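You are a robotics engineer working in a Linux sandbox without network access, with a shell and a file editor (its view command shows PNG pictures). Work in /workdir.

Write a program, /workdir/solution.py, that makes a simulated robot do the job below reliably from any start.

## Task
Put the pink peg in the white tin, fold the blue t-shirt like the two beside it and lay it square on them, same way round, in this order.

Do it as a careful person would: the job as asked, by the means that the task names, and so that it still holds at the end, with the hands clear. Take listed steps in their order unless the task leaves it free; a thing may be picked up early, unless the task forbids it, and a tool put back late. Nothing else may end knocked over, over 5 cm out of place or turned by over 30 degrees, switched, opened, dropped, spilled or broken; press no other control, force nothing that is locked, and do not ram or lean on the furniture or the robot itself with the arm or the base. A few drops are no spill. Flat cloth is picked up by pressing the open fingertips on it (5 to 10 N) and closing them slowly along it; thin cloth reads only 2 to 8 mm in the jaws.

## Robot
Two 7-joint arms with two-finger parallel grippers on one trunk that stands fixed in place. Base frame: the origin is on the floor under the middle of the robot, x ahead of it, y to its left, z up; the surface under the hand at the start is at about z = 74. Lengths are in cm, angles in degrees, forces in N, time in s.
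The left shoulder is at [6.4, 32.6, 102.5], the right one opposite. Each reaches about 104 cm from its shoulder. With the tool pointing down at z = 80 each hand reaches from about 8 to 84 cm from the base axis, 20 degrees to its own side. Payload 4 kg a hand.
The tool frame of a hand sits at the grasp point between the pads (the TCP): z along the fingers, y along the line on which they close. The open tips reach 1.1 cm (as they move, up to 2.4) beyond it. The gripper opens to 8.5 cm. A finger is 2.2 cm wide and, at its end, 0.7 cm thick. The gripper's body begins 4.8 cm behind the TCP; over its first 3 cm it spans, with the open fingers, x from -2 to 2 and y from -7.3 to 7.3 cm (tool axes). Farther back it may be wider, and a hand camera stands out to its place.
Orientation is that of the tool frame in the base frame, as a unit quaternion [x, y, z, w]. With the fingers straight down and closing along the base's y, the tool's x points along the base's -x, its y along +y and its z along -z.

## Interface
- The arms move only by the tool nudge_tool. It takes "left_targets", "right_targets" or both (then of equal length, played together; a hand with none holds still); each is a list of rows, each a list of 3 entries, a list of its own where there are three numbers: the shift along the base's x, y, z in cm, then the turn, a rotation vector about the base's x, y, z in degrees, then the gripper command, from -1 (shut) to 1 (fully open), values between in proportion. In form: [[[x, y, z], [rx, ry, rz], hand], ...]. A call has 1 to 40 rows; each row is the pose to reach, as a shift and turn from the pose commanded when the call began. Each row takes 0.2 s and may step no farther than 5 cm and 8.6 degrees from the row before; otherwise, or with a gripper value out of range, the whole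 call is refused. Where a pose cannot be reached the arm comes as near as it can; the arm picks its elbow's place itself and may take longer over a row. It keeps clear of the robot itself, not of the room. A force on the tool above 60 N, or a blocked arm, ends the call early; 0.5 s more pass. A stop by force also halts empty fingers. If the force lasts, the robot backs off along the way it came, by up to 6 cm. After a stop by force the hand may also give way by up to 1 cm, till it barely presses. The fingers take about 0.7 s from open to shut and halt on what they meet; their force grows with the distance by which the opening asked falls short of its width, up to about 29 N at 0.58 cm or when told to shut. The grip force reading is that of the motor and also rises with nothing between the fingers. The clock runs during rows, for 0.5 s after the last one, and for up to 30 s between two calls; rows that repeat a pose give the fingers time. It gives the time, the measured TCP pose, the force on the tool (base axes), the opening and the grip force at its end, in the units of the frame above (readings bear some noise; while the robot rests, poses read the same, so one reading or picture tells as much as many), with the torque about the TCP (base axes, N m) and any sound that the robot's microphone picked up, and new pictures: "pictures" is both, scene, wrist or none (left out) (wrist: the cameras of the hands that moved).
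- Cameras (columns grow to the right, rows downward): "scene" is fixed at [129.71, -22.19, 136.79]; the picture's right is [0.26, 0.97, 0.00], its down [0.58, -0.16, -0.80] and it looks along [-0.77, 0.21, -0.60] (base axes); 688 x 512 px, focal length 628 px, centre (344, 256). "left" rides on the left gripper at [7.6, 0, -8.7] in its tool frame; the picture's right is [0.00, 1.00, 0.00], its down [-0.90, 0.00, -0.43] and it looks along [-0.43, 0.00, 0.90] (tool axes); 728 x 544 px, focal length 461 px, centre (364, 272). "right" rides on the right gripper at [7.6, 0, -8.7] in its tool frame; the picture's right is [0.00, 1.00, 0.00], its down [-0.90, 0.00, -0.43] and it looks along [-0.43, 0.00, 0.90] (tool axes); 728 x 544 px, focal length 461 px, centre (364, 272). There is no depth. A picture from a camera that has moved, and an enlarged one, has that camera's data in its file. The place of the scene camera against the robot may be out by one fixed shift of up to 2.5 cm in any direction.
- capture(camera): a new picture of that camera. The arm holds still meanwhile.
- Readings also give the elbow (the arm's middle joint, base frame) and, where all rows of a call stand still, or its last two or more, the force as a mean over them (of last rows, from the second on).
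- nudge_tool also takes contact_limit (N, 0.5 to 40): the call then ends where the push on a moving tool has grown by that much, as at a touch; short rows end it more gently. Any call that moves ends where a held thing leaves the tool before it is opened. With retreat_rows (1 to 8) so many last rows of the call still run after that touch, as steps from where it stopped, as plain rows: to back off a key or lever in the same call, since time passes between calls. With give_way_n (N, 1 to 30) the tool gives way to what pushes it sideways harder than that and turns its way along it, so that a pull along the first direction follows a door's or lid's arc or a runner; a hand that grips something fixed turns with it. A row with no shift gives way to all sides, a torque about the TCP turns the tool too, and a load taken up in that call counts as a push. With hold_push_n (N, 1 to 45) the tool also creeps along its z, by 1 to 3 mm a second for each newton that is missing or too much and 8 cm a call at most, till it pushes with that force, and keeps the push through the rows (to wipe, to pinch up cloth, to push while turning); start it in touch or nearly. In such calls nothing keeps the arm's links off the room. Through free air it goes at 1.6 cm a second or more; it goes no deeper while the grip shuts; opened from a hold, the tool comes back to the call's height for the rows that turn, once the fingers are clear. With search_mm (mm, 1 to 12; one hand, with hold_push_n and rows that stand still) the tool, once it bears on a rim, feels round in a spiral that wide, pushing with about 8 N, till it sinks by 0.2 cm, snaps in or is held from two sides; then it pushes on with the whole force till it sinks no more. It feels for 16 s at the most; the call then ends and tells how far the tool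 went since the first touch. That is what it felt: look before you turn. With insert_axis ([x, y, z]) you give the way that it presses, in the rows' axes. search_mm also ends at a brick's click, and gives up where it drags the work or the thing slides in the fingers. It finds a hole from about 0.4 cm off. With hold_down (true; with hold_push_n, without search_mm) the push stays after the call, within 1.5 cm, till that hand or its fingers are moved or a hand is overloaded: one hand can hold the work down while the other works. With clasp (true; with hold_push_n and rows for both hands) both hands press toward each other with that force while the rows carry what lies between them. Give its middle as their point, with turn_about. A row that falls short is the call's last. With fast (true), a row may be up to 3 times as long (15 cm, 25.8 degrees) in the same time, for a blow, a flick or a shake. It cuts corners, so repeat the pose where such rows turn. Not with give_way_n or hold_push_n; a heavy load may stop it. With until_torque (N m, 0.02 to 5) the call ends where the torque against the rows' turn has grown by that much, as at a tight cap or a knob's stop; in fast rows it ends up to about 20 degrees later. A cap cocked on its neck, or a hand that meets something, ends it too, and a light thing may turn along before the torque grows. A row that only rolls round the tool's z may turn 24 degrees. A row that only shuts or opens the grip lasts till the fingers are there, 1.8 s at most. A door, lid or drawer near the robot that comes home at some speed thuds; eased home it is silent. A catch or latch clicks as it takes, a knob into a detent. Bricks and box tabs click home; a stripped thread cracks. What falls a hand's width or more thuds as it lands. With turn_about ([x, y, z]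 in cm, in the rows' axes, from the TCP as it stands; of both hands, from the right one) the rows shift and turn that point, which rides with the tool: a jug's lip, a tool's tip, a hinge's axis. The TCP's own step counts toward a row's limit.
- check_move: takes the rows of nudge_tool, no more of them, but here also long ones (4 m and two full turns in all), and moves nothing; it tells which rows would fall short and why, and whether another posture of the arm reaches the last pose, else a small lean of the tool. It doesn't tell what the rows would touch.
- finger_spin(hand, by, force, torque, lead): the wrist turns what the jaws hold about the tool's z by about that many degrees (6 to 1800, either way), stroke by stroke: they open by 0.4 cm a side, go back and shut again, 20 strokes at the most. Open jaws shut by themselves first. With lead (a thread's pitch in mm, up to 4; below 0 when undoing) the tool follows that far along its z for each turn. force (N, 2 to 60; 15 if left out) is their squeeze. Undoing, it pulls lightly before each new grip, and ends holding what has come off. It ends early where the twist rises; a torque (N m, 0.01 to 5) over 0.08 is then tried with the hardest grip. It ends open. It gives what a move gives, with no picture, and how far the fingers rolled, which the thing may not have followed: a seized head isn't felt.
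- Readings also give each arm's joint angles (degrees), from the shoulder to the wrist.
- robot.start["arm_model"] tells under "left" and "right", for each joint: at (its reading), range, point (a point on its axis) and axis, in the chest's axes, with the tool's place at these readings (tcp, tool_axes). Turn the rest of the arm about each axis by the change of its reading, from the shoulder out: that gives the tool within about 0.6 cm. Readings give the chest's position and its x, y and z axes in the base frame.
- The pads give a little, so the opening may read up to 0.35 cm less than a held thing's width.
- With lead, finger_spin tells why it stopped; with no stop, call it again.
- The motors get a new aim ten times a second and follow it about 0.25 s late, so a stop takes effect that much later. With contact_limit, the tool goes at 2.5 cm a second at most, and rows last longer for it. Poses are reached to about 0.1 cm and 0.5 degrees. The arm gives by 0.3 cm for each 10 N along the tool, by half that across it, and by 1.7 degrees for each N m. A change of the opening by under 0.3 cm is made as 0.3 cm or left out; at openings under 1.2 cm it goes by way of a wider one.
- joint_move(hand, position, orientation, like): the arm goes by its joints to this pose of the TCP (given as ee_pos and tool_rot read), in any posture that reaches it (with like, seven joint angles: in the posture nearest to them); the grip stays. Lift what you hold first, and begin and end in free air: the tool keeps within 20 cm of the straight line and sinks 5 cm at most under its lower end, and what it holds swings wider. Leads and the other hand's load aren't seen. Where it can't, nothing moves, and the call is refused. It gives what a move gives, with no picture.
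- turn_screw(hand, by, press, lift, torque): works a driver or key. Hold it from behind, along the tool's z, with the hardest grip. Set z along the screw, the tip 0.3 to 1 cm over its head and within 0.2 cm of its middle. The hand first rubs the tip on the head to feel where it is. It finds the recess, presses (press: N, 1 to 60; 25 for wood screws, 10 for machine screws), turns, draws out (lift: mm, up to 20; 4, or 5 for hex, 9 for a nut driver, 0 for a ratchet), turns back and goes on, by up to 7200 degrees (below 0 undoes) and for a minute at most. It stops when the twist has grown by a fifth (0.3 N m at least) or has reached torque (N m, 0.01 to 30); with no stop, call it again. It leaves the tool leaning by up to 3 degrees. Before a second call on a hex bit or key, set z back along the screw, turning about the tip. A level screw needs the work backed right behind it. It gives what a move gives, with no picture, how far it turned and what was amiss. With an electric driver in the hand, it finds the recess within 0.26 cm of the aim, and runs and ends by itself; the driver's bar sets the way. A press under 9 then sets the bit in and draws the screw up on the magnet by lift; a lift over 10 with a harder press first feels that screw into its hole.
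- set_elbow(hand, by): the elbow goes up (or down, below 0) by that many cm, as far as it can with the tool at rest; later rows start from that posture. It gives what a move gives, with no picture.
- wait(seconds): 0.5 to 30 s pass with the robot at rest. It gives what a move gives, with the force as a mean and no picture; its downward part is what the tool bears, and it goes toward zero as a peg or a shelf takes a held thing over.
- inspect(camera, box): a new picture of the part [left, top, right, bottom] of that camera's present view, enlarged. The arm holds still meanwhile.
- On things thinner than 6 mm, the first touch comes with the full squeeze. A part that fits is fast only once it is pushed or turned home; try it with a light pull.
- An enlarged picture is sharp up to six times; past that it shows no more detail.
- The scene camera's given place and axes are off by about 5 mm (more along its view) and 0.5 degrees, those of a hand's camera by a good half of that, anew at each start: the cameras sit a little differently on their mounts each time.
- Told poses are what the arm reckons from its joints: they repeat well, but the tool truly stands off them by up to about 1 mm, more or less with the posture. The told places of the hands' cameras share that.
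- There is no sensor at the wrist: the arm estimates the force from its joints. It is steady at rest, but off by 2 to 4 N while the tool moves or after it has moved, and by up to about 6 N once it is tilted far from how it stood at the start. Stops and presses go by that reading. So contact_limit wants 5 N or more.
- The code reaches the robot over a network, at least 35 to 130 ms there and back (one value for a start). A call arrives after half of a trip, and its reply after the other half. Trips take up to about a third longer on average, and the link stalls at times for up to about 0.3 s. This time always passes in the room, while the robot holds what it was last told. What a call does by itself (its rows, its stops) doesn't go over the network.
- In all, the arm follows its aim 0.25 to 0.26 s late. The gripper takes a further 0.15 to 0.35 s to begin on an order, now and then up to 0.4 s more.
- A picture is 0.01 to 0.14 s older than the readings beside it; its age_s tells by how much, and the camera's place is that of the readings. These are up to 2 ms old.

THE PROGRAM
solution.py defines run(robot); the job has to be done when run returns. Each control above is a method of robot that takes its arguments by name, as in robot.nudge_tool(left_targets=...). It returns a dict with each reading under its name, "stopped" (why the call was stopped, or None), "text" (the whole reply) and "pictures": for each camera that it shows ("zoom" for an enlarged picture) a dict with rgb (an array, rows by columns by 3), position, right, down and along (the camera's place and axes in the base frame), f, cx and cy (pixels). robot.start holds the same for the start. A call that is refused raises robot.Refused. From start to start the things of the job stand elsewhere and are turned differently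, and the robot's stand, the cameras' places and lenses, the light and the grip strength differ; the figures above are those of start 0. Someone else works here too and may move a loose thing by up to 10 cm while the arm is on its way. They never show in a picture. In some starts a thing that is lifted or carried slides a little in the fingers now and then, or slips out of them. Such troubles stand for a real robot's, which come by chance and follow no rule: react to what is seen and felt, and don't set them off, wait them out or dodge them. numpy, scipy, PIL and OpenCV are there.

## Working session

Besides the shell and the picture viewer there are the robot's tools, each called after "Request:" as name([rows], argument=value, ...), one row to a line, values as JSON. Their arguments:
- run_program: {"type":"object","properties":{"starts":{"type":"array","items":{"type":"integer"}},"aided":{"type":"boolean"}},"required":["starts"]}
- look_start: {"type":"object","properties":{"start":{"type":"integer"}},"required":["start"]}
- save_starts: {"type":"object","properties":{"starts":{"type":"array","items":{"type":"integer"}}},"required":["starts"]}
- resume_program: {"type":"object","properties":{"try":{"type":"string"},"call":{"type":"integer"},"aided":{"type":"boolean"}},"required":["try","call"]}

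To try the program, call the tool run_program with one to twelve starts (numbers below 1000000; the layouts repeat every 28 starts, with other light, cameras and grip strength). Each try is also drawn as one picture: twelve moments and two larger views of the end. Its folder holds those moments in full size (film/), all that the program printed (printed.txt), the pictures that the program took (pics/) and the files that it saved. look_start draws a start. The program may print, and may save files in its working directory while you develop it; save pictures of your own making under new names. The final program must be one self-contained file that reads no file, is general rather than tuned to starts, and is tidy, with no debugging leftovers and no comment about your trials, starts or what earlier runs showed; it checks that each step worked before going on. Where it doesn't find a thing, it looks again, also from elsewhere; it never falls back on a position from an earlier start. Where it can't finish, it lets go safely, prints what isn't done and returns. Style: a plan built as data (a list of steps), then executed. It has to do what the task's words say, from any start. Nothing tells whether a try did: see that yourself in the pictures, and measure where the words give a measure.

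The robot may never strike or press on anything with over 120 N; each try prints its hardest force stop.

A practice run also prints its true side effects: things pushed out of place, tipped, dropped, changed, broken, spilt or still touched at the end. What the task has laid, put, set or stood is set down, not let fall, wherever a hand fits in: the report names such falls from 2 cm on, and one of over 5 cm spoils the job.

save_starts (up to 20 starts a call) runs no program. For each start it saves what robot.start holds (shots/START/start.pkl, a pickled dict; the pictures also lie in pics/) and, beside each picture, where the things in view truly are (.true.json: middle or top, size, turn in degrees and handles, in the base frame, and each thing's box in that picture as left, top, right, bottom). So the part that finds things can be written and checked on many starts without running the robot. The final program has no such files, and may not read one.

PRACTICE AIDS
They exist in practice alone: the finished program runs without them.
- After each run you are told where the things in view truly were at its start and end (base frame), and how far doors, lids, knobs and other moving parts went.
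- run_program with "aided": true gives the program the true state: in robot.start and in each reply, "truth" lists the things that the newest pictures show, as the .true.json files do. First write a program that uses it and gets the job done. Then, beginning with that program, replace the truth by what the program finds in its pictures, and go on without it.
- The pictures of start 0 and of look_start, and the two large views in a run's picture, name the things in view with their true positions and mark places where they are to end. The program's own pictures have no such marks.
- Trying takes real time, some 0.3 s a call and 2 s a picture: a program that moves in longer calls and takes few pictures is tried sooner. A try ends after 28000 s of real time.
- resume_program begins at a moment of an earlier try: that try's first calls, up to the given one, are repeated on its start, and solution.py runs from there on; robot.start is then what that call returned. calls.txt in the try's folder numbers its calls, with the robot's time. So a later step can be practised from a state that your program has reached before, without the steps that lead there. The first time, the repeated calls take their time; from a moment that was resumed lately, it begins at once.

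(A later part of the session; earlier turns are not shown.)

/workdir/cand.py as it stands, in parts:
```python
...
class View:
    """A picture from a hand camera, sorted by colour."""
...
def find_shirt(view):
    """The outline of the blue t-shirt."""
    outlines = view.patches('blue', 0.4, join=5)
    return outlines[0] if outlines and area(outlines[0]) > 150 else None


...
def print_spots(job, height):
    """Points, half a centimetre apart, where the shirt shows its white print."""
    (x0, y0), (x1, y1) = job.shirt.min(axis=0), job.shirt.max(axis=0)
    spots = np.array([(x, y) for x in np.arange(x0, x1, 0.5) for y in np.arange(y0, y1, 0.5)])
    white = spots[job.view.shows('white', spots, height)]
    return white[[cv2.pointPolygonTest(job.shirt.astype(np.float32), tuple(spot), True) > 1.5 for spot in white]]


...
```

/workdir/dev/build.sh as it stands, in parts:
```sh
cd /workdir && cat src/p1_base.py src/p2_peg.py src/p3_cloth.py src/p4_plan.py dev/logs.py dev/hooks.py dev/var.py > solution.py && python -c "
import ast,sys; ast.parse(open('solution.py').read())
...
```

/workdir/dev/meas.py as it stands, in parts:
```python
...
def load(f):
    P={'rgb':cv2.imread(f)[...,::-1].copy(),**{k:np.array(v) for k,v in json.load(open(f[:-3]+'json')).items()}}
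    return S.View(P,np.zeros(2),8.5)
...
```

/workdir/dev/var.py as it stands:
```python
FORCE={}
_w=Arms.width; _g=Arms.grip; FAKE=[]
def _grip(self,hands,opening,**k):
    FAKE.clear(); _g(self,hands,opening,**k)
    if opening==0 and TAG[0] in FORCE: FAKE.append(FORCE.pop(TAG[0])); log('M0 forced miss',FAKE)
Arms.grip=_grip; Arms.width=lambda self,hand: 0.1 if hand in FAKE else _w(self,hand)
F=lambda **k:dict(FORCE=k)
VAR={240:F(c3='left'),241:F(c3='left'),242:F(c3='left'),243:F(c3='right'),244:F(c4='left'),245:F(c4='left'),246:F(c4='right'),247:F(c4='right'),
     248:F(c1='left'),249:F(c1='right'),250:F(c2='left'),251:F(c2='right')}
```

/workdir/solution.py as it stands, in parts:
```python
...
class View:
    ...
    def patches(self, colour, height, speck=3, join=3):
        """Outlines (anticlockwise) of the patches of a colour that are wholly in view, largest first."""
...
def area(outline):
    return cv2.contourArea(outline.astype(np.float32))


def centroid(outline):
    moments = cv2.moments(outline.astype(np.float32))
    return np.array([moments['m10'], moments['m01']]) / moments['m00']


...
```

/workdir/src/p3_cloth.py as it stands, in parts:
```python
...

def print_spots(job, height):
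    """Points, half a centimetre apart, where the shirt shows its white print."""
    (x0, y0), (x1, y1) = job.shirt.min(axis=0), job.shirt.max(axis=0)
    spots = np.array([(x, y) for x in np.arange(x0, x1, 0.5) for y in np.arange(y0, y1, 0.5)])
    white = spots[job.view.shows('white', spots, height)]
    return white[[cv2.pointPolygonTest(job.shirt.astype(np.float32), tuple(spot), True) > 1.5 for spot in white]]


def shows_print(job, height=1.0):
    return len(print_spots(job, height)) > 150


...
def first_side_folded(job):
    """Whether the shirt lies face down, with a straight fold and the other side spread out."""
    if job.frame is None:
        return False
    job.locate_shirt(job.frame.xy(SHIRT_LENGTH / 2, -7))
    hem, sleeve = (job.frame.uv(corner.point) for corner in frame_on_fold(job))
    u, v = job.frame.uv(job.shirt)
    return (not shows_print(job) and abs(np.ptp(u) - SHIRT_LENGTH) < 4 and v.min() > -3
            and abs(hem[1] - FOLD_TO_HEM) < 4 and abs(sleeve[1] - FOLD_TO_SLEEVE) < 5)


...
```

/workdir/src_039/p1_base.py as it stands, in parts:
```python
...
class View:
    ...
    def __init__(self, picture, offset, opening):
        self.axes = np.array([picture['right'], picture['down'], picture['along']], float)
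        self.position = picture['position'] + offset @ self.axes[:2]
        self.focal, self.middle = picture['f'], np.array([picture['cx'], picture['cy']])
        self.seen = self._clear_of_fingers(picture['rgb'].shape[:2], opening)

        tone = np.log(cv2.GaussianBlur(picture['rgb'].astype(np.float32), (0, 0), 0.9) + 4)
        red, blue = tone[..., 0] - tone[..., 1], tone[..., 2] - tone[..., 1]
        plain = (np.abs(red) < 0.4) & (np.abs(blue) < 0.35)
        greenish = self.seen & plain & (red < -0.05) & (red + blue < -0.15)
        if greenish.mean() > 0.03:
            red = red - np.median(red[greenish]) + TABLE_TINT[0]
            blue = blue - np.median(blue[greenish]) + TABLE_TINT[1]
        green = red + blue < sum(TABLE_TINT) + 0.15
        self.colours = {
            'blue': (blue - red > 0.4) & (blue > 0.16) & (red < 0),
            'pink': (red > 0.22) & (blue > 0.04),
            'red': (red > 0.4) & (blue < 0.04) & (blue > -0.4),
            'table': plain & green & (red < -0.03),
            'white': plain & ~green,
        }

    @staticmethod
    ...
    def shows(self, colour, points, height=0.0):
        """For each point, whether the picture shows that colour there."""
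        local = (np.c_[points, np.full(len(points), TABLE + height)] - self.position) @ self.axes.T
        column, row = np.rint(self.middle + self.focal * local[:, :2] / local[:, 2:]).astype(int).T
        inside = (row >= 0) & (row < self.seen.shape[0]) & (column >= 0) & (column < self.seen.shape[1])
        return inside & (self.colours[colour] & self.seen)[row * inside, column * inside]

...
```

View /workdir/view/b.png

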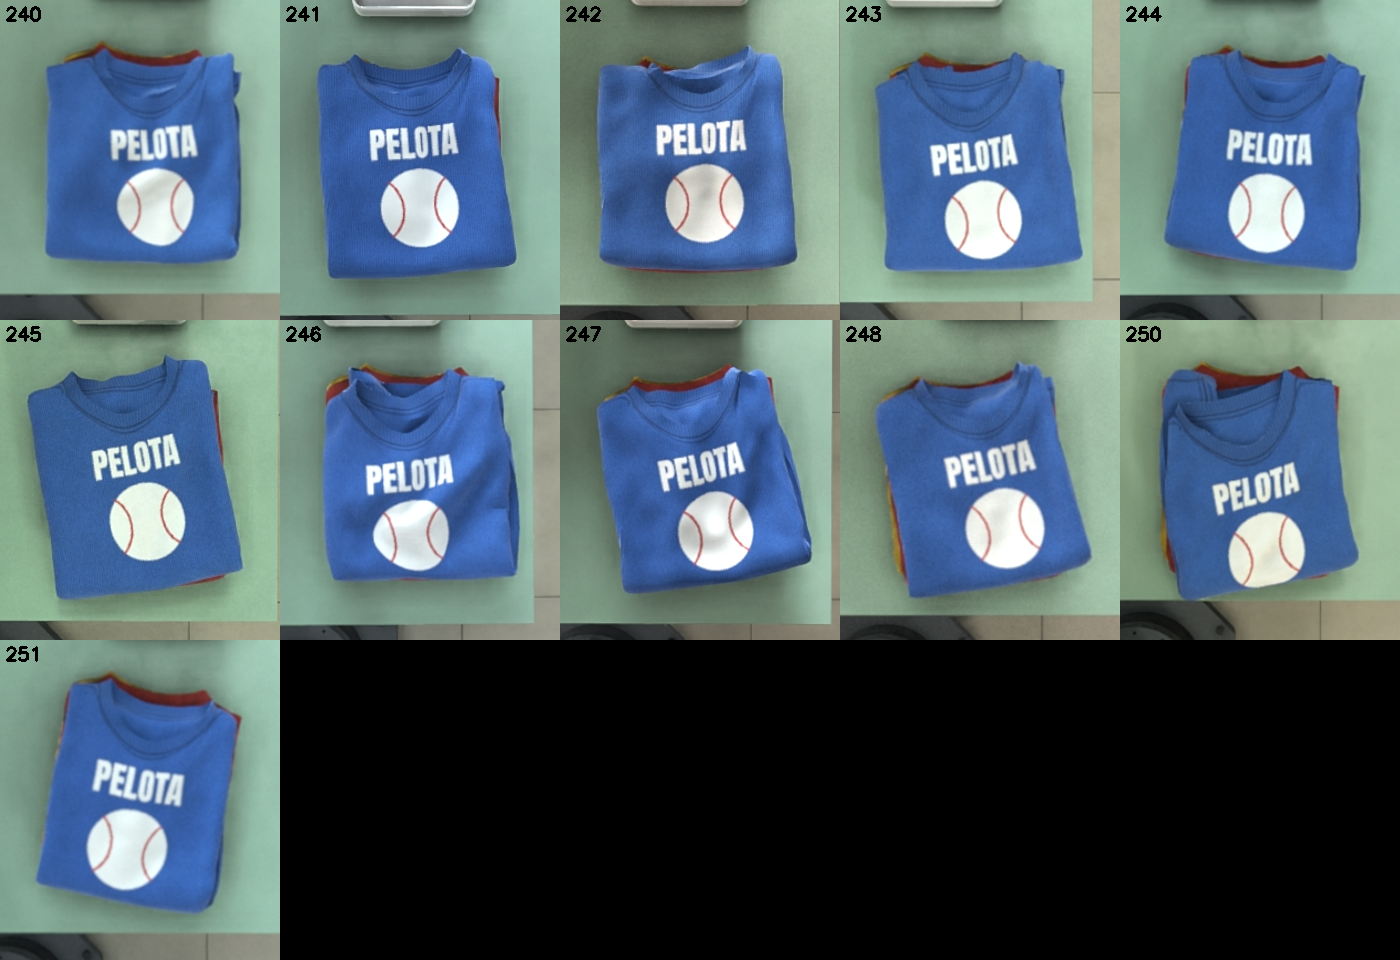

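View /workdir/view/a.png

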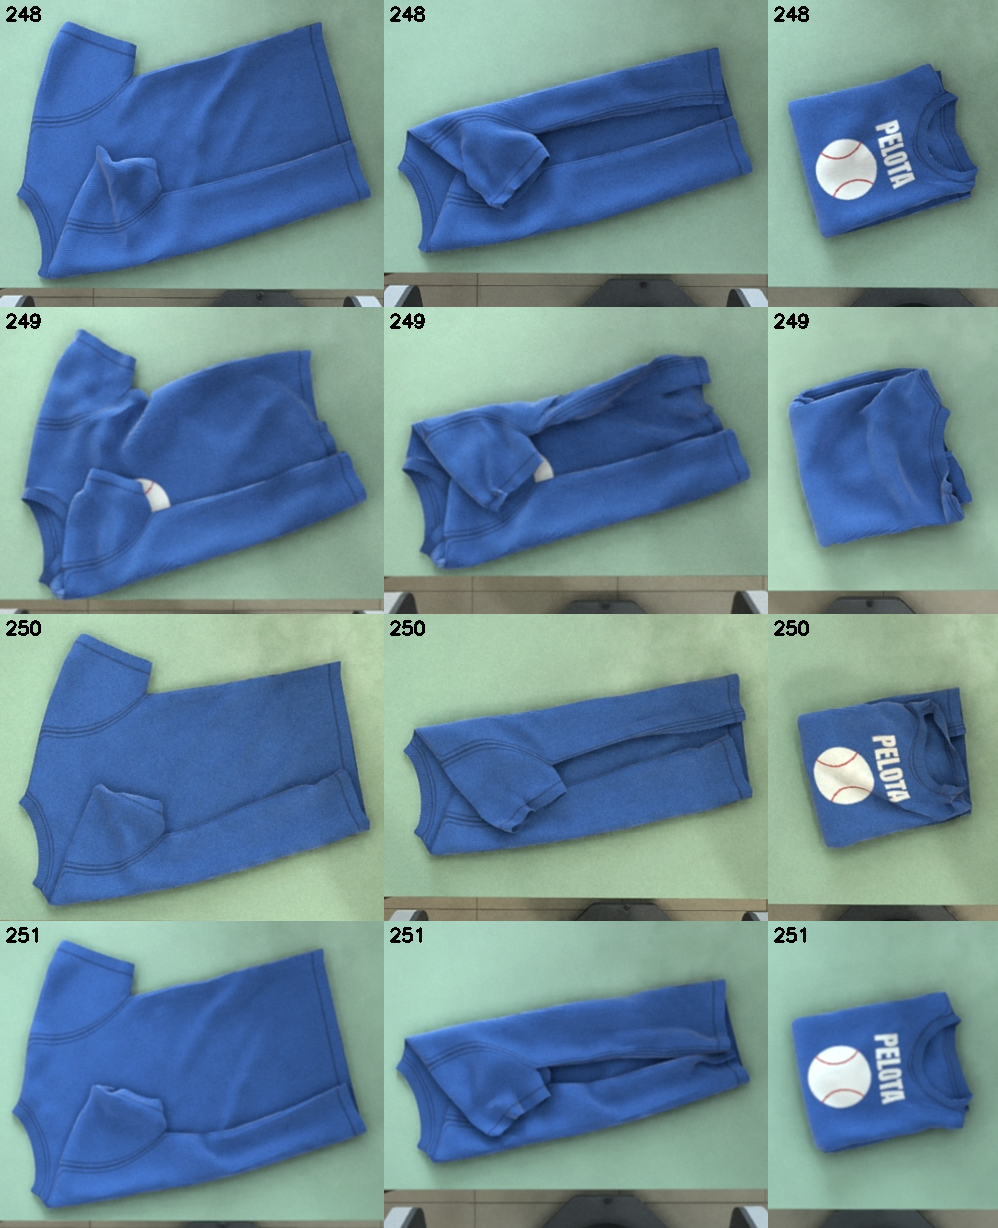

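```bash
cd /workdir && grep -n -A12 "def shows_print" final_036.py; ls runs/040_start249 | head -80; cat dev/hooks.py; cat dev/logs.py
```

```text
712:def shows_print(job):
713-    (x0, y0), (x1, y1) = job.shirt.min(axis=0), job.shirt.max(axis=0)
714-    inside = [(x, y) for x in np.arange(x0, x1) for y in np.arange(y0, y1)
715-              if cv2.pointPolygonTest(job.shirt.astype(np.float32), (x, y), True) > 1.5]
716-    return job.view.shows('white', np.array(inside), 1.0).sum() > 15
717-
718-
719-def long_edges(job):
720-    """The lines of the shirt's near and far edge in the job's frame."""
721-    u, v = job.frame.uv(job.shirt)
722-    body, middle = (u > u.min() + 6) & (u < u.max() - 5), (v.min() + v.max()) / 2
723-    return [fit_line(u[body & side], v[body & side]) for side in (v < middle, v > middle)]
724-
004_p0_right.pkl
006_p0_right.pkl
008_p0_left.pkl
010_p1_right.pkl
012_p1_left.pkl
014_p1_left.pkl
017_p1_left.pkl
028_q1_right.pkl
030_p2_right.pkl
032_p2_right.pkl
035_p2_right.pkl
041_p2_right.pkl
043_p2_right.pkl
049_q2_right.pkl
051_c1_right.pkl
053_c1_left.pkl
055_c1_right.pkl
059_c1_left.pkl
060_c1_right.pkl
077_k1_left.pkl
079_c1_right.pkl
081_c1_left.pkl
085_c1_left.pkl
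086_c1_right.pkl
098_k1_left.pkl
102_c2_left.pkl
103_c2_right.pkl
113_k2_left.pkl
117_c3_left.pkl
118_c3_right.pkl
128_k3_right.pkl
131_k3_right.pkl
134_k3_right.pkl
137_k3_right.pkl
calls.txt
film
film.png
log.txt
pics
printed.txt
solution.py
state_k1.pkl
state_k2.pkl
state_q0.pkl
state_q1.pkl
state_q2.pkl
truth.pkl


# ================================================================ dev hooks
import os, pickle, traceback
def log(*a):
    with open('log.txt','a') as f: print(*a,file=f)
def startno(): return int(os.getcwd().split('start')[-1].split('_')[0])
TRUTH={}; TAG=['']
class Spy:
    def __init__(s,r): s.r=r; s.start=r.start; s.Refused=r.Refused; s.n=0; s.note(r.start); s.L=r.start
    def note(s,d):
        for t in d.get('truth',[]): TRUTH[t['name']]=t
    def rep(s,k,L):
        s.n+=1; s.note(L); s.L=L
        log(f"{s.n} {k} t={L['t']:.1f}",*[f"|{h[0]} {np.round(L[h+'_ee_pos'],1).tolist()} Fz={L[h+'_contact_force'][2]} w={L[h+'_gripper_width']} j={np.round(L[h+'_joint angles']).astype(int).tolist()}".replace(', ',',') for h in HANDS],'STOP '+L['stopped'] if L['stopped'] else '', 'SHORT '+' '.join(x for x in L['text'].split('\n') if 'short' in x or 'reach' in x)[:200] if 'short' in L['text'] or 'reach' in L['text'] else '')
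        return L
    def nudge_tool(s,**k): return s.rep('mv',s.r.nudge_tool(**k))
    def joint_move(s,**k): return s.rep('jm',s.r.joint_move(**k))
    def wait(s,**k): return s.rep('wait',s.r.wait(**k))
    def capture(s,camera):
        d=s.r.capture(camera=camera); s.n+=1; s.note(d); P=d['pictures'][camera]; P['w']=s.L[camera+'_gripper_width']
        name=f'{s.n:03d}_{TAG[0]}_{camera}.pkl'; pickle.dump(P,open(name,'wb')); log(s.n,'shot',name)
        t=TRUTH.get('blue t-shirt')
        if t and TAG[0][:1]=='k': log('   truth',{k:v for k,v in t.items() if k not in('box','name')}); pickle.dump(TRUTH,open('truth.pkl','wb'))
        return d
def traced(f):
    def g(*a,**k):
        r=f(*a,**k); log('   ',f.__name__,np.round(np.r_[r.centre,r[1:]],2).tolist() if isinstance(r,Box) else (np.round(r,2).tolist() if isinstance(r,np.ndarray) and r.size<5 else type(r).__name__)); return r
    return g
for _n in('find_peg','find_tin','find_pile','find_free_spot'): globals()[_n]=traced(globals()[_n])
def dump(job,tag):
    a=job.arms; fr=job.frame and (job.frame.origin,job.frame.heading)
    pickle.dump(dict(call=a.robot.n,job={k:(tuple(v) if isinstance(v,Box) else v) for k,v in job.__dict__.items() if k not in('arms','view','frame')},frame=fr,off=a.camera_offset,op=a.opening,hd=a.heading),open(f'state_{tag}.pkl','wb')); log('STATE',tag,'call',a.robot.n)
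def load(robot,path):
    d=pickle.load(open(path,'rb')); job=Job(Spy(robot)); a=job.arms; a.robot.n=d['call']
    for k,v in d['job'].items(): setattr(job,k,Box(*v) if k in('peg','tin','pile') and v is not None else v)
    job.frame=d['frame'] and Frame(*d['frame']); a.camera_offset,a.opening,a.heading=d['off'],d['op'],d['hd']
    return job
def tagged(f,tag):
    def g(job):
        TAG[0]=tag; log('==',tag,f.__name__)
        try: r=f(job)
        except Exception as e: log('SETBACK',repr(e)); raise
        if r is False: log('CHECK FAILED',tag)
        if tag[0] in 'qk' and r: dump(job,tag)
        return r
    return g
PLAN=[s._replace(act=tagged(s.act,f'p{i}' if i<3 else f'c{i-2}'),check=tagged(s.check,f'q{i}' if i<3 else f'k{i-2}')) for i,s in enumerate(PLAN)]
_run=run
def run(robot):
    v=VAR.get(startno(),{}); globals().update(v); log('VAR',v)
    _run(Spy(robot))
def _after(name,fn):
    f=globals()[name]
    def g(job,*a,**k):
        r=f(job,*a,**k)
        try: fn(job,r,*a)
        except Exception as e: log('logerr',name,repr(e))
        return r
    g.__name__=name; globals()[name]=g
def _m1(job,r):
    fr=job.frame; hem,sl=(fr.uv(c.point) for c in frame_on_fold(job)); job.frame=fr; u,v=fr.uv(job.shirt)
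    log('M1 hem',hem.round(1),'tip',sl.round(1),'top',round(u.max(),1),'line',round(fr.heading,1))
def _m2(job,r):
    fr=job.frame; w=frame_on_middle(job); job.frame=fr; u,v=fr.uv(job.shirt)
    log('M2 width',w.round(1),'head',round(fr.heading,1),'v',round(v.min(),1),round(v.max(),1),'u',round(u.min(),1),round(u.max(),1))
def _m4(job,r,frame,w):
    log('M4 bites',*[round(g.opening,1) for g in r.values()]); log('M4 held',[frame.uv(g.xy).round(1).tolist() for g in r.values()])
def _m5(job,r):
    u,v=frame_of(job.pile).uv(job.shirt)
    log('M5 edges',(np.array([-u.min(),u.max(),-v.min(),v.max()])-np.repeat([job.pile.length,job.pile.width],2)/2).round(1))
_after('first_side_folded',_m1); _after('second_side_folded',_m2); _after('folded_in_half',_m2); _after('corner_grips',_m4); _after('shirt_on_pile',_m5)
_after('slide',lambda job,r,p,s: log('M5 slide',np.round(p,1),s.round(1)))
PLAN=[s._replace(act=globals().get(s.act.__name__,s.act),check=globals().get(s.check.__name__,s.check)) for s in PLAN]
K={}
```

```bash
cd /workdir && cat dev/meas.py; cat dev/pz.py | head -30; ls dev; for r in $(ls runs | cut -c1-3 | sort -u); do echo -n "$r:$(ls -d runs/${r}_* | wc -l):$(ls runs/${r}_*/*_k1_*.pkl 2>/dev/null | wc -l) "; done
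```

```text
import sys,glob,json,pickle,cv2,numpy as np
sys.path.insert(0,'/workdir')
import importlib.util as iu
sp=iu.spec_from_file_location('S',sys.argv[1]); S=iu.module_from_spec(sp); sp.loader.exec_module(S)
def load(f):
    P={'rgb':cv2.imread(f)[...,::-1].copy(),**{k:np.array(v) for k,v in json.load(open(f[:-3]+'json')).items()}}
    return S.View(P,np.zeros(2),8.5)
for R in sorted(sum([glob.glob(f'/workdir/runs/{r}_start*') for r in sys.argv[2:]],[])):
    fs=sorted(glob.glob(R+'/pics/*_right.png')); v=load(fs[-1]); o=v.patches('blue',S.PILE_HEIGHT+1.0,join=5)[0]
    pile=None
    for f in fs[-2::-1]:
        w=load(f)
        if w.position[2]>120 and w.axes[2][2]<-.99: pile=S.find_pile(w)
        if pile: break
    fr=S.frame_of(pile); u,vv=fr.uv(o)
    edges=np.array([-u.min(),u.max(),-vv.min(),vv.max()])-np.repeat([pile.length,pile.width],2)/2
    b=S.bounding_box(o); rot=S.wrap(b.heading-pile.heading,90); own=S.Frame(b.centre,pile.heading+rot); a,c=own.uv(o)
    out=[]
    for s in(-1,1):
        m=(s*c>5)&(a>a.min()+1.5)&(a<a.max()-3.5); l=S.fit_line(a[m],c[m]); out.append((s*(c-np.polyval(l,a)))[s*c>5].max())
    class J: pass
    j=J(); j.view,j.shirt,j.pile=v,o,pile; col=S.collar_offset(j); n=len(S.print_spots(j,5.7)); tn=''
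    import os
    if os.path.exists(R+'/truth.pkl'):
        T=pickle.load(open(R+'/truth.pkl','rb'))['blue t-shirt']; tn='true %.1f'%(fr.uv(T['neck'][:2])[1]-fr.uv(T['centre'][:2])[1])
    print(R.split('/')[-1].replace('_start',' ').ljust(8),'size %.1f x %.1f (pile %.1f x %.1f)'%(np.ptp(a),np.ptp(c),pile.length,pile.width),'edges',edges.round(1),'rot %.0f'%rot,'out',np.round(out,1),'collar %.1f'%col,n,tn)
import sys,glob,re,numpy as np
st=sys.argv[1]
for R in sorted(sum([glob.glob(f'/workdir/runs/{r}*') for r in sys.argv[2:]],[])):
    L=open(R+'/log.txt').read(); L=L[L.find('== '+st):].split('\n'); rows=[]
    for l in L:
        m=re.findall(r'\[[-\d.]+,[-\d.]+,([\d.]+)\] Fz=([-\d.]+) w=([\d.]+)',l)
        if len(m)==2: rows.append((float(re.search(r't=([\d.]+)',l).group(1)),np.array(m,float)))
    i=next(i for i in range(1,len(rows)) if rows[i][1][:,2].max()<1.5 and rows[i-1][1][:,2].min()>1.5)
    print(R.split('/')[-1].replace('_start',' ').ljust(8),' | '.join(f"open {rows[i-1][1][h,2]:.1f} z "+' '.join(f'{rows[k][1][h,0]:.1f}({rows[k][1][h,1]:.0f})' for k in(i-2,i-1,i))+f' w {rows[i][1][h,2]:.2f}' for h in(0,1)),f'dt {rows[i][0]-rows[i-1][0]:.1f}')
build.sh
chk1.py
col.py
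common.py
crop.py
e1.py
e2.py
e3.py
e4.py
f3.sh
final.sh
flap.py
hooks.py
jr.py
kin.py
lib0.py
lift.py
logs.py
meas.py
montage.py
ov.py
pt.sh
pz.py
r1.py
res.sh
rot.py
sm.py
st.py
t1.py
t2.py
tab.py
v.py
var.py
z.py
003:1:0 004:1:0 005:3:0 006:3:0 007:8:0 008:12:0 009:6:0 010:8:8 011:1:0 012:1:0 013:12:12 014:1:0 015:1:0 016:1:0 017:12:12 018:1:0 019:1:0 020:1:0 021:12:12 022:1:0 023:1:0 024:12:12 025:1:0 026:1:0 027:1:0 028:1:0 029:12:12 030:1:0 031:1:0 032:1:0 033:1:0 034:12:12 035:12:12 036:12:0 037:1:0 038:1:0 039:1:0 040:12:13 
```

```bash
cd /workdir && cat > dev/pc.py <<'E'
import sys,glob,pickle,numpy as np
sys.path.insert(0,'/workdir')
import cand as S
class J: pass
for tag in('k1','k3'):
    out=[]
    for f in sorted(sum([glob.glob(f'/workdir/runs/{r}_*/*_{tag}_*.pkl') for r in('029','034','035','040')],[])):
        P=pickle.load(open(f,'rb')); j=J(); j.view=S.View(P,np.zeros(2),8.5); j.shirt=S.find_shirt(j.view)
        if j.shirt is None: continue
        out.append((f.split('/')[-2].replace('_start',':'),len(S.print_spots(j,1.0))))
    print(tag,' '.join(f'{a}={b}' for a,b in out))
E
python dev/pc.py
cat > /tmp/m.py <<'E'
import pickle,cv2,numpy as np
ims=[pickle.load(open(f'/workdir/runs/040_start249/{n}.pkl','rb'))['rgb'] for n in('055_c1_right','077_k1_left','081_c1_left','098_k1_left')]
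cv2.imwrite('/workdir/view/a.png',np.vstack([np.hstack(ims[:2]),np.hstack(ims[2:])])[...,::-1])
E
python /tmp/m.py
```

```text
k1 029:109=0 029:111=0 029:112=12 029:113=0 029:114=0 029:115=0 029:122=0 029:133=0 029:134=0 029:142=0 029:162=0 029:178=0 034:105=0 034:115=0 034:200=0 034:201=0 034:202=17 034:203=0 034:204=60 034:205=0 034:206=3 034:86=0 034:94=0 034:98=5 035:105=0 035:112=21 035:140=0 035:150=41 035:161=1 035:178=0 035:200=0 035:204=52 035:205=0 035:228=10 035:232=1 035:233=0 040:240=2 040:241=0 040:242=10 040:243=13 040:244=0 040:245=0 040:246=0 040:247=0 040:248=1 040:249=0 040:249=47 040:250=0 040:251=0
k3 029:109=312 029:111=290 029:112=304 029:113=304 029:114=311 029:115=306 029:122=294 029:133=306 029:134=304 029:142=310 029:162=345 029:178=331 034:105=306 034:115=304 034:200=329 034:201=333 034:202=314 034:203=313 034:204=353 034:205=294 034:206=327 034:86=317 034:94=301 034:98=292 035:105=310 035:112=326 035:140=325 035:150=305 035:161=334 035:178=334 035:200=327 035:204=350 035:205=311 035:228=323 035:232=323 035:233=313 040:240=292 040:241=283 040:242=283 040:243=297 040:244=307 040:245=309 040:246=297 040:247=296 040:248=304 040:249=5 040:249=7 040:249=6 040:249=4 040:250=306 040:251=321
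```

View /workdir/view/a.png

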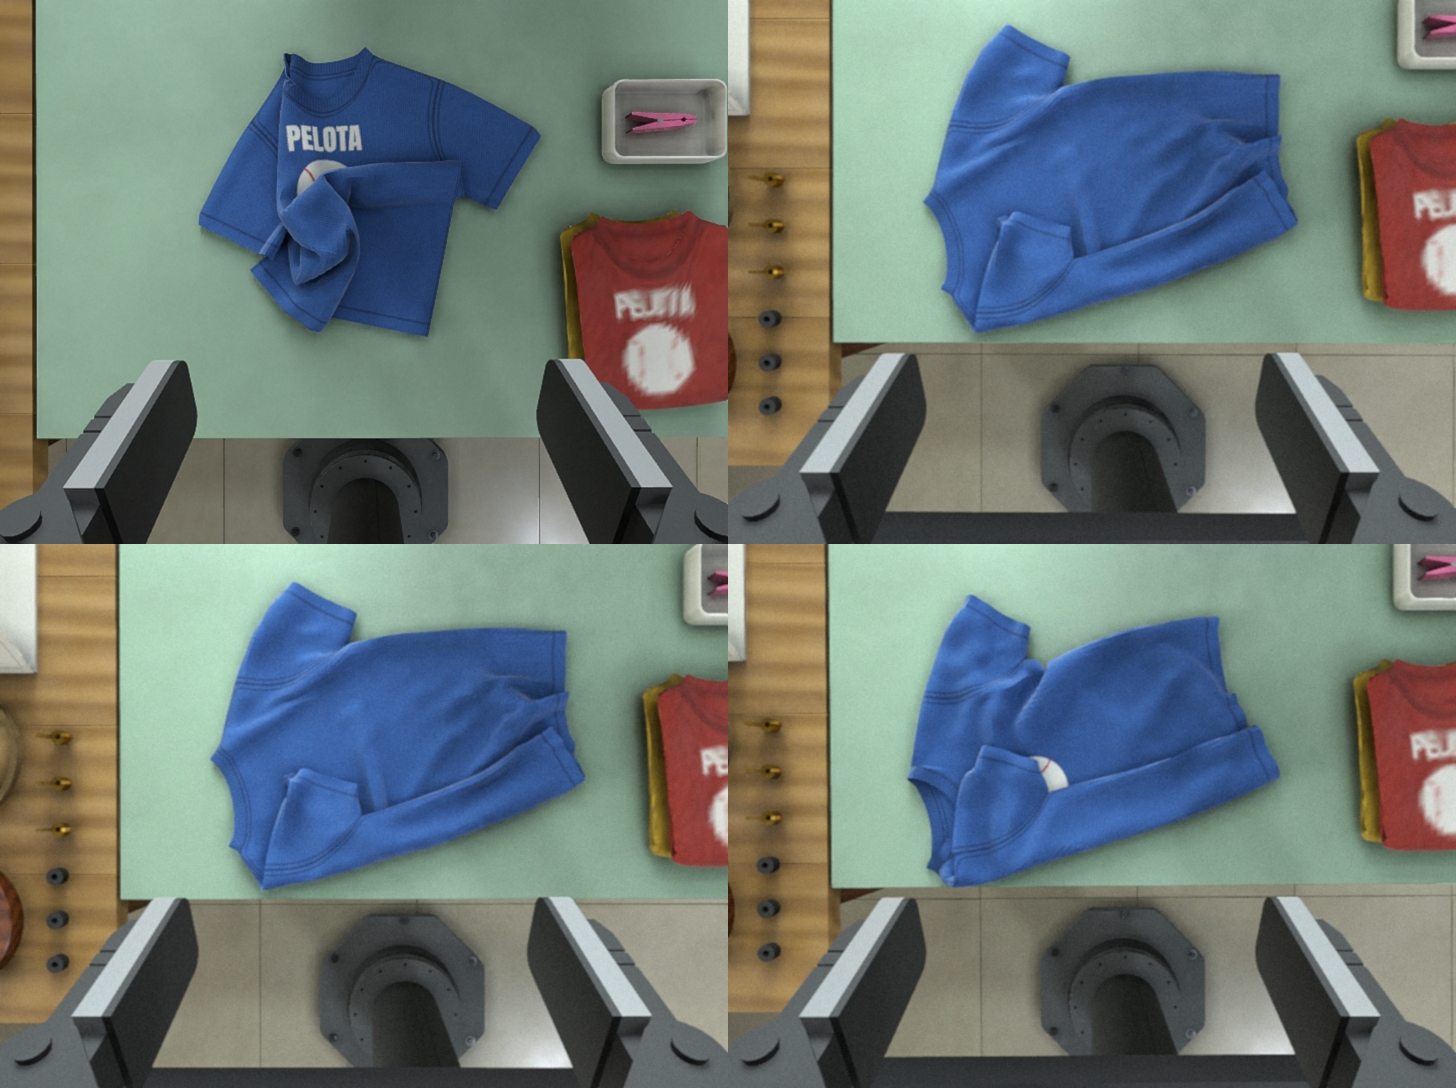

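```bash
cd /workdir && python - <<'E'
import re
s=open('src/p1_base.py').read()
s=s.replace("""            'white': plain & ~green,
""","""            'white': plain & ~green,
            'print': plain & ~green & (tone[..., 0] > np.median(tone[..., 0])),
""")
open('src/p1_base.py','w').write(s)
s=open('src/p3_cloth.py').read()
s=s.replace("white = spots[job.view.shows('white', spots, height)]","white = spots[job.view.shows('print', spots, height)]")
open('src/p3_cloth.py','w').write(s)
E
sh dev/final.sh && cp solution.py cand2.py && sed -i 's/import cand as S/import cand2 as S/; s/for r in(.029.,.034.,.035.,.040.)/for r in("021","024","029","034","035","040")/' dev/pc.py && python dev/pc.py && python dev/meas.py cand2.py 036 040 2>/dev/null
```

```text
unused: ['_', '__init__', 'run']
long lines: [] lines 1070
io: []
k1 021:34=0 021:39=0 021:41=0 021:45=0 021:56=0 021:57=3 021:60=0 021:61=0 021:63=0 021:65=0 021:71=0 021:72=0 024:102=0 024:103=0 024:104=0 024:105=0 024:107=0 024:108=0 024:86=0 024:87=0 024:92=0 024:94=0 024:96=0 024:98=0 029:109=0 029:111=0 029:112=1 029:113=0 029:114=0 029:115=0 029:122=0 029:133=0 029:134=0 029:142=0 029:162=0 029:178=0 034:105=0 034:115=0 034:200=0 034:201=0 034:202=0 034:203=0 034:204=0 034:205=0 034:206=0 034:86=0 034:94=0 034:98=0 035:105=0 035:112=7 035:140=0 035:150=1 035:161=0 035:178=0 035:200=0 035:204=0 035:205=0 035:228=0 035:232=1 035:233=0 040:240=1 040:241=0 040:242=10 040:243=0 040:244=0 040:245=0 040:246=0 040:247=0 040:248=1 040:249=0 040:249=34 040:250=0 040:251=0
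k3 021:34=267 021:39=230 021:41=274 021:45=255 021:56=260 021:57=250 021:60=255 021:61=247 021:63=266 021:65=260 021:71=253 021:72=244 024:102=258 024:103=260 024:104=255 024:105=250 024:107=266 024:108=256 024:86=242 024:87=253 024:92=262 024:94=242 024:96=237 024:98=233 029:109=271 029:111=258 029:112=245 029:113=246 029:114=271 029:115=272 029:122=255 029:133=255 029:134=257 029:142=253 029:162=278 029:178=266 034:105=250 034:115=269 034:200=271 034:201=274 034:202=237 034:203=261 034:204=282 034:205=251 034:206=264 034:86=260 034:94=255 034:98=237 035:105=258 035:112=272 035:140=276 035:150=256 035:161=256 035:178=268 035:200=269 035:204=269 035:205=264 035:228=250 035:232=263 035:233=258 040:240=235 040:241=250 040:242=227 040:243=227 040:244=260 040:245=242 040:246=246 040:247=258 040:248=272 040:249=0 040:249=0 040:249=0 040:249=0 040:250=238 040:251=287
036 300  size 20.3 x 20.0 (pile 21.6 x 17.8) edges [-0.6 -0.7  1.1  1. ] rot -0 out [0.2 0.9] collar -0.5 245 
036 301  size 21.2 x 19.5 (pile 21.8 x 17.9) edges [-0.3 -0.4  0.8  1.3] rot 6 out [0.4 0.5] collar -2.8 252 
036 302  size 20.6 x 18.5 (pile 21.5 x 17.7) edges [-0.4 -0.4  0.6  0.1] rot -1 out [0.2 0.1] collar 0.0 247 
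036 303  size 21.2 x 19.6 (pile 21.7 x 17.8) edges [-0.1  0.1  1.6  0.2] rot -3 out [0.2 0.1] collar 0.8 269 
036 304  size 20.7 x 18.4 (pile 21.4 x 17.6) edges [-0.2 -0.6  0.1  0.7] rot 1 out [0.2 0.3] collar -0.6 268 
036 305  size 21.1 x 20.2 (pile 21.7 x 17.8) edges [-0.2 -0.2  1.   1.4] rot 4 out [0.6 0.3] collar 0.1 266 
036 306  size 21.2 x 19.8 (pile 21.8 x 17.9) edges [-0.2 -0.5  1.5  0.5] rot -1 out [0.1 0.2] collar 0.7 262 
036 307  size 21.2 x 19.0 (pile 21.6 x 17.7) edges [ 0.  -0.4  0.7  0.7] rot 2 out [0.4 0.1] collar 0.0 249 
036 308  size 21.7 x 17.7 (pile 21.5 x 17.7) edges [-0.2  0.5  0.2  0.1] rot 3 out [0.2 0.1] collar 0.9 253 
036 309  size 21.3 x 19.7 (pile 21.8 x 17.8) edges [-0.4 -0.1  0.4  1.5] rot 1 out [0.2 0.8] collar 0.3 265 
036 310  size 21.8 x 18.9 (pile 21.8 x 17.8) edges [-0.2  0.3  0.9  0.2] rot 0 out [0.3 1. ] collar -1.2 268 
036 311  size 21.2 x 18.6 (pile 21.6 x 17.6) edges [-0.4  0.3  1.4 -0.2] rot -3 out [0.1 0.3] collar -0.5 264 
040 240  size 21.1 x 19.4 (pile 21.7 x 17.6) edges [ 0.  -0.5  1.2  1. ] rot 2 out [0.2 0.2] collar 0.6 256 true 0.7
040 241  size 22.3 x 18.7 (pile 21.6 x 17.8) edges [0.1 1.  0.5 1.1] rot 3 out [0.2 0.5] collar 0.3 255 true -0.4
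040 242  size 22.0 x 19.5 (pile 21.7 x 17.8) edges [-0.5  1.   0.6  1.4] rot 3 out [0.2 0.2] collar 0.6 287 true 0.2
040 243  size 21.4 x 19.6 (pile 21.3 x 17.6) edges [0.3 0.  0.9 1.9] rot 5 out [0.3 0.8] collar -1.1 258 true -1.0
040 244  size 21.3 x 19.2 (pile 21.6 x 17.6) edges [-0.2 -0.   0.7  1. ] rot -1 out [0.2 0.6] collar -0.2 254 true 0.7
040 245  size 22.7 x 18.7 (pile 21.6 x 17.7) edges [-0.1  1.6  1.4  0.7] rot 4 out [0.2 0.3] collar -0.0 258 true -0.3
040 246  size 20.9 x 19.5 (pile 21.5 x 17.7) edges [-0.3 -0.3  0.2  1.6] rot -0 out [0.2 0.3] collar 0.6 230 true -1.5
040 247  size 20.9 x 19.2 (pile 21.4 x 17.6) edges [ 0.1 -0.6  0.6  1. ] rot 1 out [0.2 0.3] collar 0.3 268 true 0.0
040 248  size 21.5 x 18.5 (pile 21.6 x 17.8) edges [0.2 0.5 0.4 2. ] rot 6 out [0.4 0.9] collar 0.6 272 true 0.2
```

```bash
cd /workdir && cat > /tmp/m.py <<'E'
import sys,pickle,cv2,numpy as np,glob
sys.path.insert(0,'/workdir'); import cand2 as S
f=sorted(glob.glob('/workdir/runs/040_start250/*_k5_*.pkl'))[-1]
P=pickle.load(open(f,'rb')); v=S.View(P,np.zeros(2),8.5); im=P['rgb'].copy(); m=im.copy(); m[v.colours['white']]=(255,0,255)
cv2.imwrite('/workdir/view/a.png',np.hstack([im,m])[...,::-1])
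E
python /tmp/m.py
```

```text
(no output)
```

View /workdir/view/a.png

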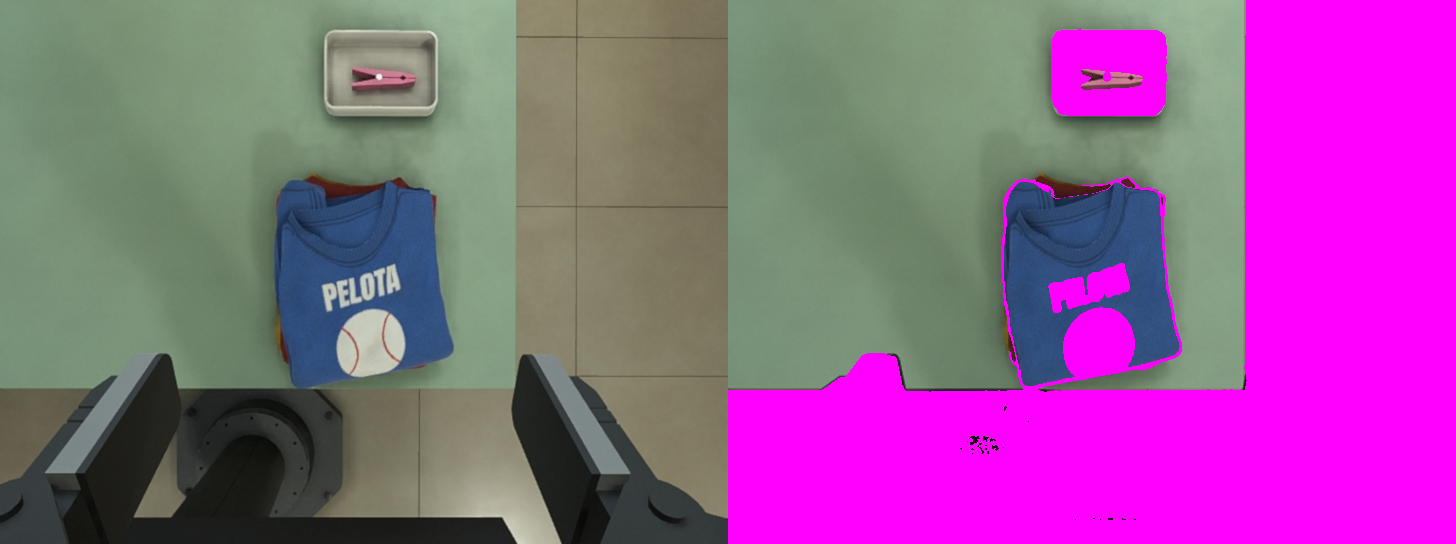

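```bash
cd /workdir && python - <<'E'
s=open('src/p3_cloth.py').read()
old=s[s.index("def print_spots"):s.index("def long_edges")]
new='''def print_spots(job, height=1.0):
    """Points, half a centimetre apart, where the shirt shows its white print."""
    (x0, y0), (x1, y1) = job.shirt.min(axis=0), job.shirt.max(axis=0)
    spots = np.array([(x, y) for x in np.arange(x0, x1, 0.5) for y in np.arange(y0, y1, 0.5)])
    white, hull = spots[job.view.shows('print', spots, height)], cv2.convexHull(job.shirt.astype(np.float32))
    return white[[cv2.pointPolygonTest(hull, tuple(spot), True) > 1.5 for spot in white]]


def face_up(job, height=1.0):
    return len(print_spots(job, height)) > 130


def face_down(job):
    return len(print_spots(job)) < 24


'''
s=s.replace(old,new).replace("not shows_print(job)","face_down(job)").replace("shows_print(","face_up(")
open('src/p3_cloth.py','w').write(s)
E
sh dev/final.sh && cp solution.py cand2.py && python dev/pc.py && python dev/meas.py cand2.py 036 2>/dev/null;  python dev/meas.py cand2.py 040_start250x 2>/dev/null; sed -i 's/col=S.collar_offset(j); n=len(S.print_spots(j,5.7))/n=len(S.print_spots(j,5.7)); col=S.collar_offset(j) if n>50 else np.nan/' dev/meas.py; python dev/meas.py cand2.py 040 | tail -4
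```

```text
unused: ['_', '__init__', 'run']
long lines: [] lines 1074
io: []
k1 021:34=0 021:39=2 021:41=0 021:45=0 021:56=2 021:57=12 021:60=0 021:61=0 021:63=3 021:65=0 021:71=0 021:72=2 024:102=0 024:103=0 024:104=1 024:105=0 024:107=0 024:108=0 024:86=0 024:87=3 024:92=0 024:94=0 024:96=0 024:98=0 029:109=11 029:111=14 029:112=9 029:113=0 029:114=0 029:115=1 029:122=2 029:133=0 029:134=0 029:142=0 029:162=0 029:178=0 034:105=0 034:115=0 034:200=0 034:201=0 034:202=0 034:203=2 034:204=0 034:205=0 034:206=0 034:86=0 034:94=0 034:98=3 035:105=0 035:112=12 035:140=1 035:150=4 035:161=0 035:178=0 035:200=0 035:204=1 035:205=0 035:228=5 035:232=2 035:233=0 040:240=1 040:241=6 040:242=25 040:243=0 040:244=0 040:245=0 040:246=0 040:247=6 040:248=11 040:249=0 040:249=38 040:250=0 040:251=2
k3 021:34=268 021:39=231 021:41=274 021:45=257 021:56=260 021:57=251 021:60=256 021:61=247 021:63=267 021:65=262 021:71=253 021:72=245 024:102=258 024:103=260 024:104=255 024:105=252 024:107=266 024:108=256 024:86=242 024:87=253 024:92=262 024:94=242 024:96=237 024:98=234 029:109=271 029:111=258 029:112=245 029:113=246 029:114=271 029:115=272 029:122=255 029:133=255 029:134=257 029:142=253 029:162=278 029:178=266 034:105=252 034:115=270 034:200=271 034:201=274 034:202=237 034:203=263 034:204=282 034:205=252 034:206=266 034:86=260 034:94=257 034:98=237 035:105=259 035:112=272 035:140=276 035:150=256 035:161=256 035:178=268 035:200=269 035:204=269 035:205=264 035:228=250 035:232=263 035:233=258 040:240=235 040:241=250 040:242=227 040:243=229 040:244=263 040:245=242 040:246=248 040:247=259 040:248=273 040:249=0 040:249=0 040:249=0 040:249=0 040:250=240 040:251=288
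036 300  size 20.3 x 20.0 (pile 21.6 x 17.8) edges [-0.6 -0.7  1.1  1. ] rot -0 out [0.2 0.9] collar -0.7 247 
036 301  size 21.2 x 19.5 (pile 21.8 x 17.9) edges [-0.3 -0.4  0.8  1.3] rot 6 out [0.4 0.5] collar -2.8 253 
036 302  size 20.6 x 18.5 (pile 21.5 x 17.7) edges [-0.4 -0.4  0.6  0.1] rot -1 out [0.2 0.1] collar 0.0 249 
036 303  size 21.2 x 19.6 (pile 21.7 x 17.8) edges [-0.1  0.1  1.6  0.2] rot -3 out [0.2 0.1] collar 0.8 269 
036 304  size 20.7 x 18.4 (pile 21.4 x 17.6) edges [-0.2 -0.6  0.1  0.7] rot 1 out [0.2 0.3] collar -0.6 268 
036 305  size 21.1 x 20.2 (pile 21.7 x 17.8) edges [-0.2 -0.2  1.   1.4] rot 4 out [0.6 0.3] collar 0.1 266 
036 306  size 21.2 x 19.8 (pile 21.8 x 17.9) edges [-0.2 -0.5  1.5  0.5] rot -1 out [0.1 0.2] collar 0.7 264 
036 307  size 21.2 x 19.0 (pile 21.6 x 17.7) edges [ 0.  -0.4  0.7  0.7] rot 2 out [0.4 0.1] collar 0.0 249 
036 308  size 21.7 x 17.7 (pile 21.5 x 17.7) edges [-0.2  0.5  0.2  0.1] rot 3 out [0.2 0.1] collar 0.9 253 
036 309  size 21.3 x 19.7 (pile 21.8 x 17.8) edges [-0.4 -0.1  0.4  1.5] rot 1 out [0.2 0.8] collar 0.3 265 
036 310  size 21.8 x 18.9 (pile 21.8 x 17.8) edges [-0.2  0.3  0.9  0.2] rot 0 out [0.3 1. ] collar -1.2 268 
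036 311  size 21.2 x 18.6 (pile 21.6 x 17.6) edges [-0.4  0.3  1.4 -0.2] rot -3 out [0.1 0.3] collar -0.5 264 
040 248  size 21.5 x 18.5 (pile 21.6 x 17.8) edges [0.2 0.5 0.4 2. ] rot 6 out [0.4 0.9] collar 0.6 272 true 0.2
040 249  size 20.1 x 19.4 (pile 22.0 x 18.1) edges [ -4.8   3.5  32.5 -29.6] rot 10 out [0.2 0.8] collar nan 0 true 8.7
040 250  size 22.9 x 18.5 (pile 21.9 x 17.8) edges [ 1.8 -0.7  0.   1.8] rot 8 out [0.2 0.5] collar 2.3 217 true -1.8
040 251  size 21.7 x 18.0 (pile 21.9 x 17.9) edges [ 0.7 -0.9 -0.1  0.3] rot 1 out [0.2 0.1] collar -0.1 283 true 0.2
```

```bash
cd /workdir && python - <<'E'
s=open('src/p3_cloth.py').read()
s=s.replace('''def face_down(job):
    return len(print_spots(job)) < 24
''','''def face_down(job):
    """Whether no solid piece of the print shows; the cloth's sheen only makes specks."""
    pieces = job.view.patches('print', 1.0, speck=5)
    return all(cv2.pointPolygonTest(job.shirt.astype(np.float32), tuple(centroid(piece)), True) < 1.5
               for piece in pieces if area(piece) > 3)
''')
open('src/p3_cloth.py','w').write(s)
E
sh dev/final.sh && cp solution.py cand2.py && cat > dev/pc2.py <<'E'
import sys,glob,pickle,numpy as np,cv2
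sys.path.insert(0,'/workdir')
import cand2 as S
class J: pass
for tag in('k1','k3'):
    out=[]
    for f in sorted(glob.glob(f'/workdir/runs/*/*_{tag}_*.pkl')):
        P=pickle.load(open(f,'rb')); j=J(); j.view=S.View(P,np.zeros(2),8.5); j.shirt=S.find_shirt(j.view)
        if j.shirt is None: continue
        A=[round(S.area(p),1) for p in j.view.patches('print',1.0,speck=5) if cv2.pointPolygonTest(j.shirt.astype(np.float32),tuple(S.centroid(p)),True)>1.5]
        out.append((f.split('/')[-2].replace('_start',':'),S.face_down(j),S.face_up(j),A))
    print(tag,len(out),[o for o in out if (tag=='k1' and (not o[1] or o[3])) or (tag=='k3' and not o[2])])
E
python dev/pc2.py
```

```text
unused: ['_', '__init__', 'run']
long lines: [] lines 1077
io: []
k1 105 [('040:249', False, False, [8.3])]
k3 119 [('013:10', True, False, []), ('013:10', True, False, []), ('013:10', True, False, []), ('013:16', True, False, []), ('013:16', True, False, []), ('014:10', True, False, []), ('017:6', True, False, []), ('040:249', True, False, []), ('040:249', True, False, []), ('040:249', True, False, []), ('040:249', True, False, [])]
```

```bash
cd /workdir && echo "VAR={}" > dev/var.py && sh dev/final.sh && cp solution.py final_041.py && cp -r src src_041
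```

```text
unused: ['_', '__init__', 'run']
long lines: [] lines 1077
io: []
```

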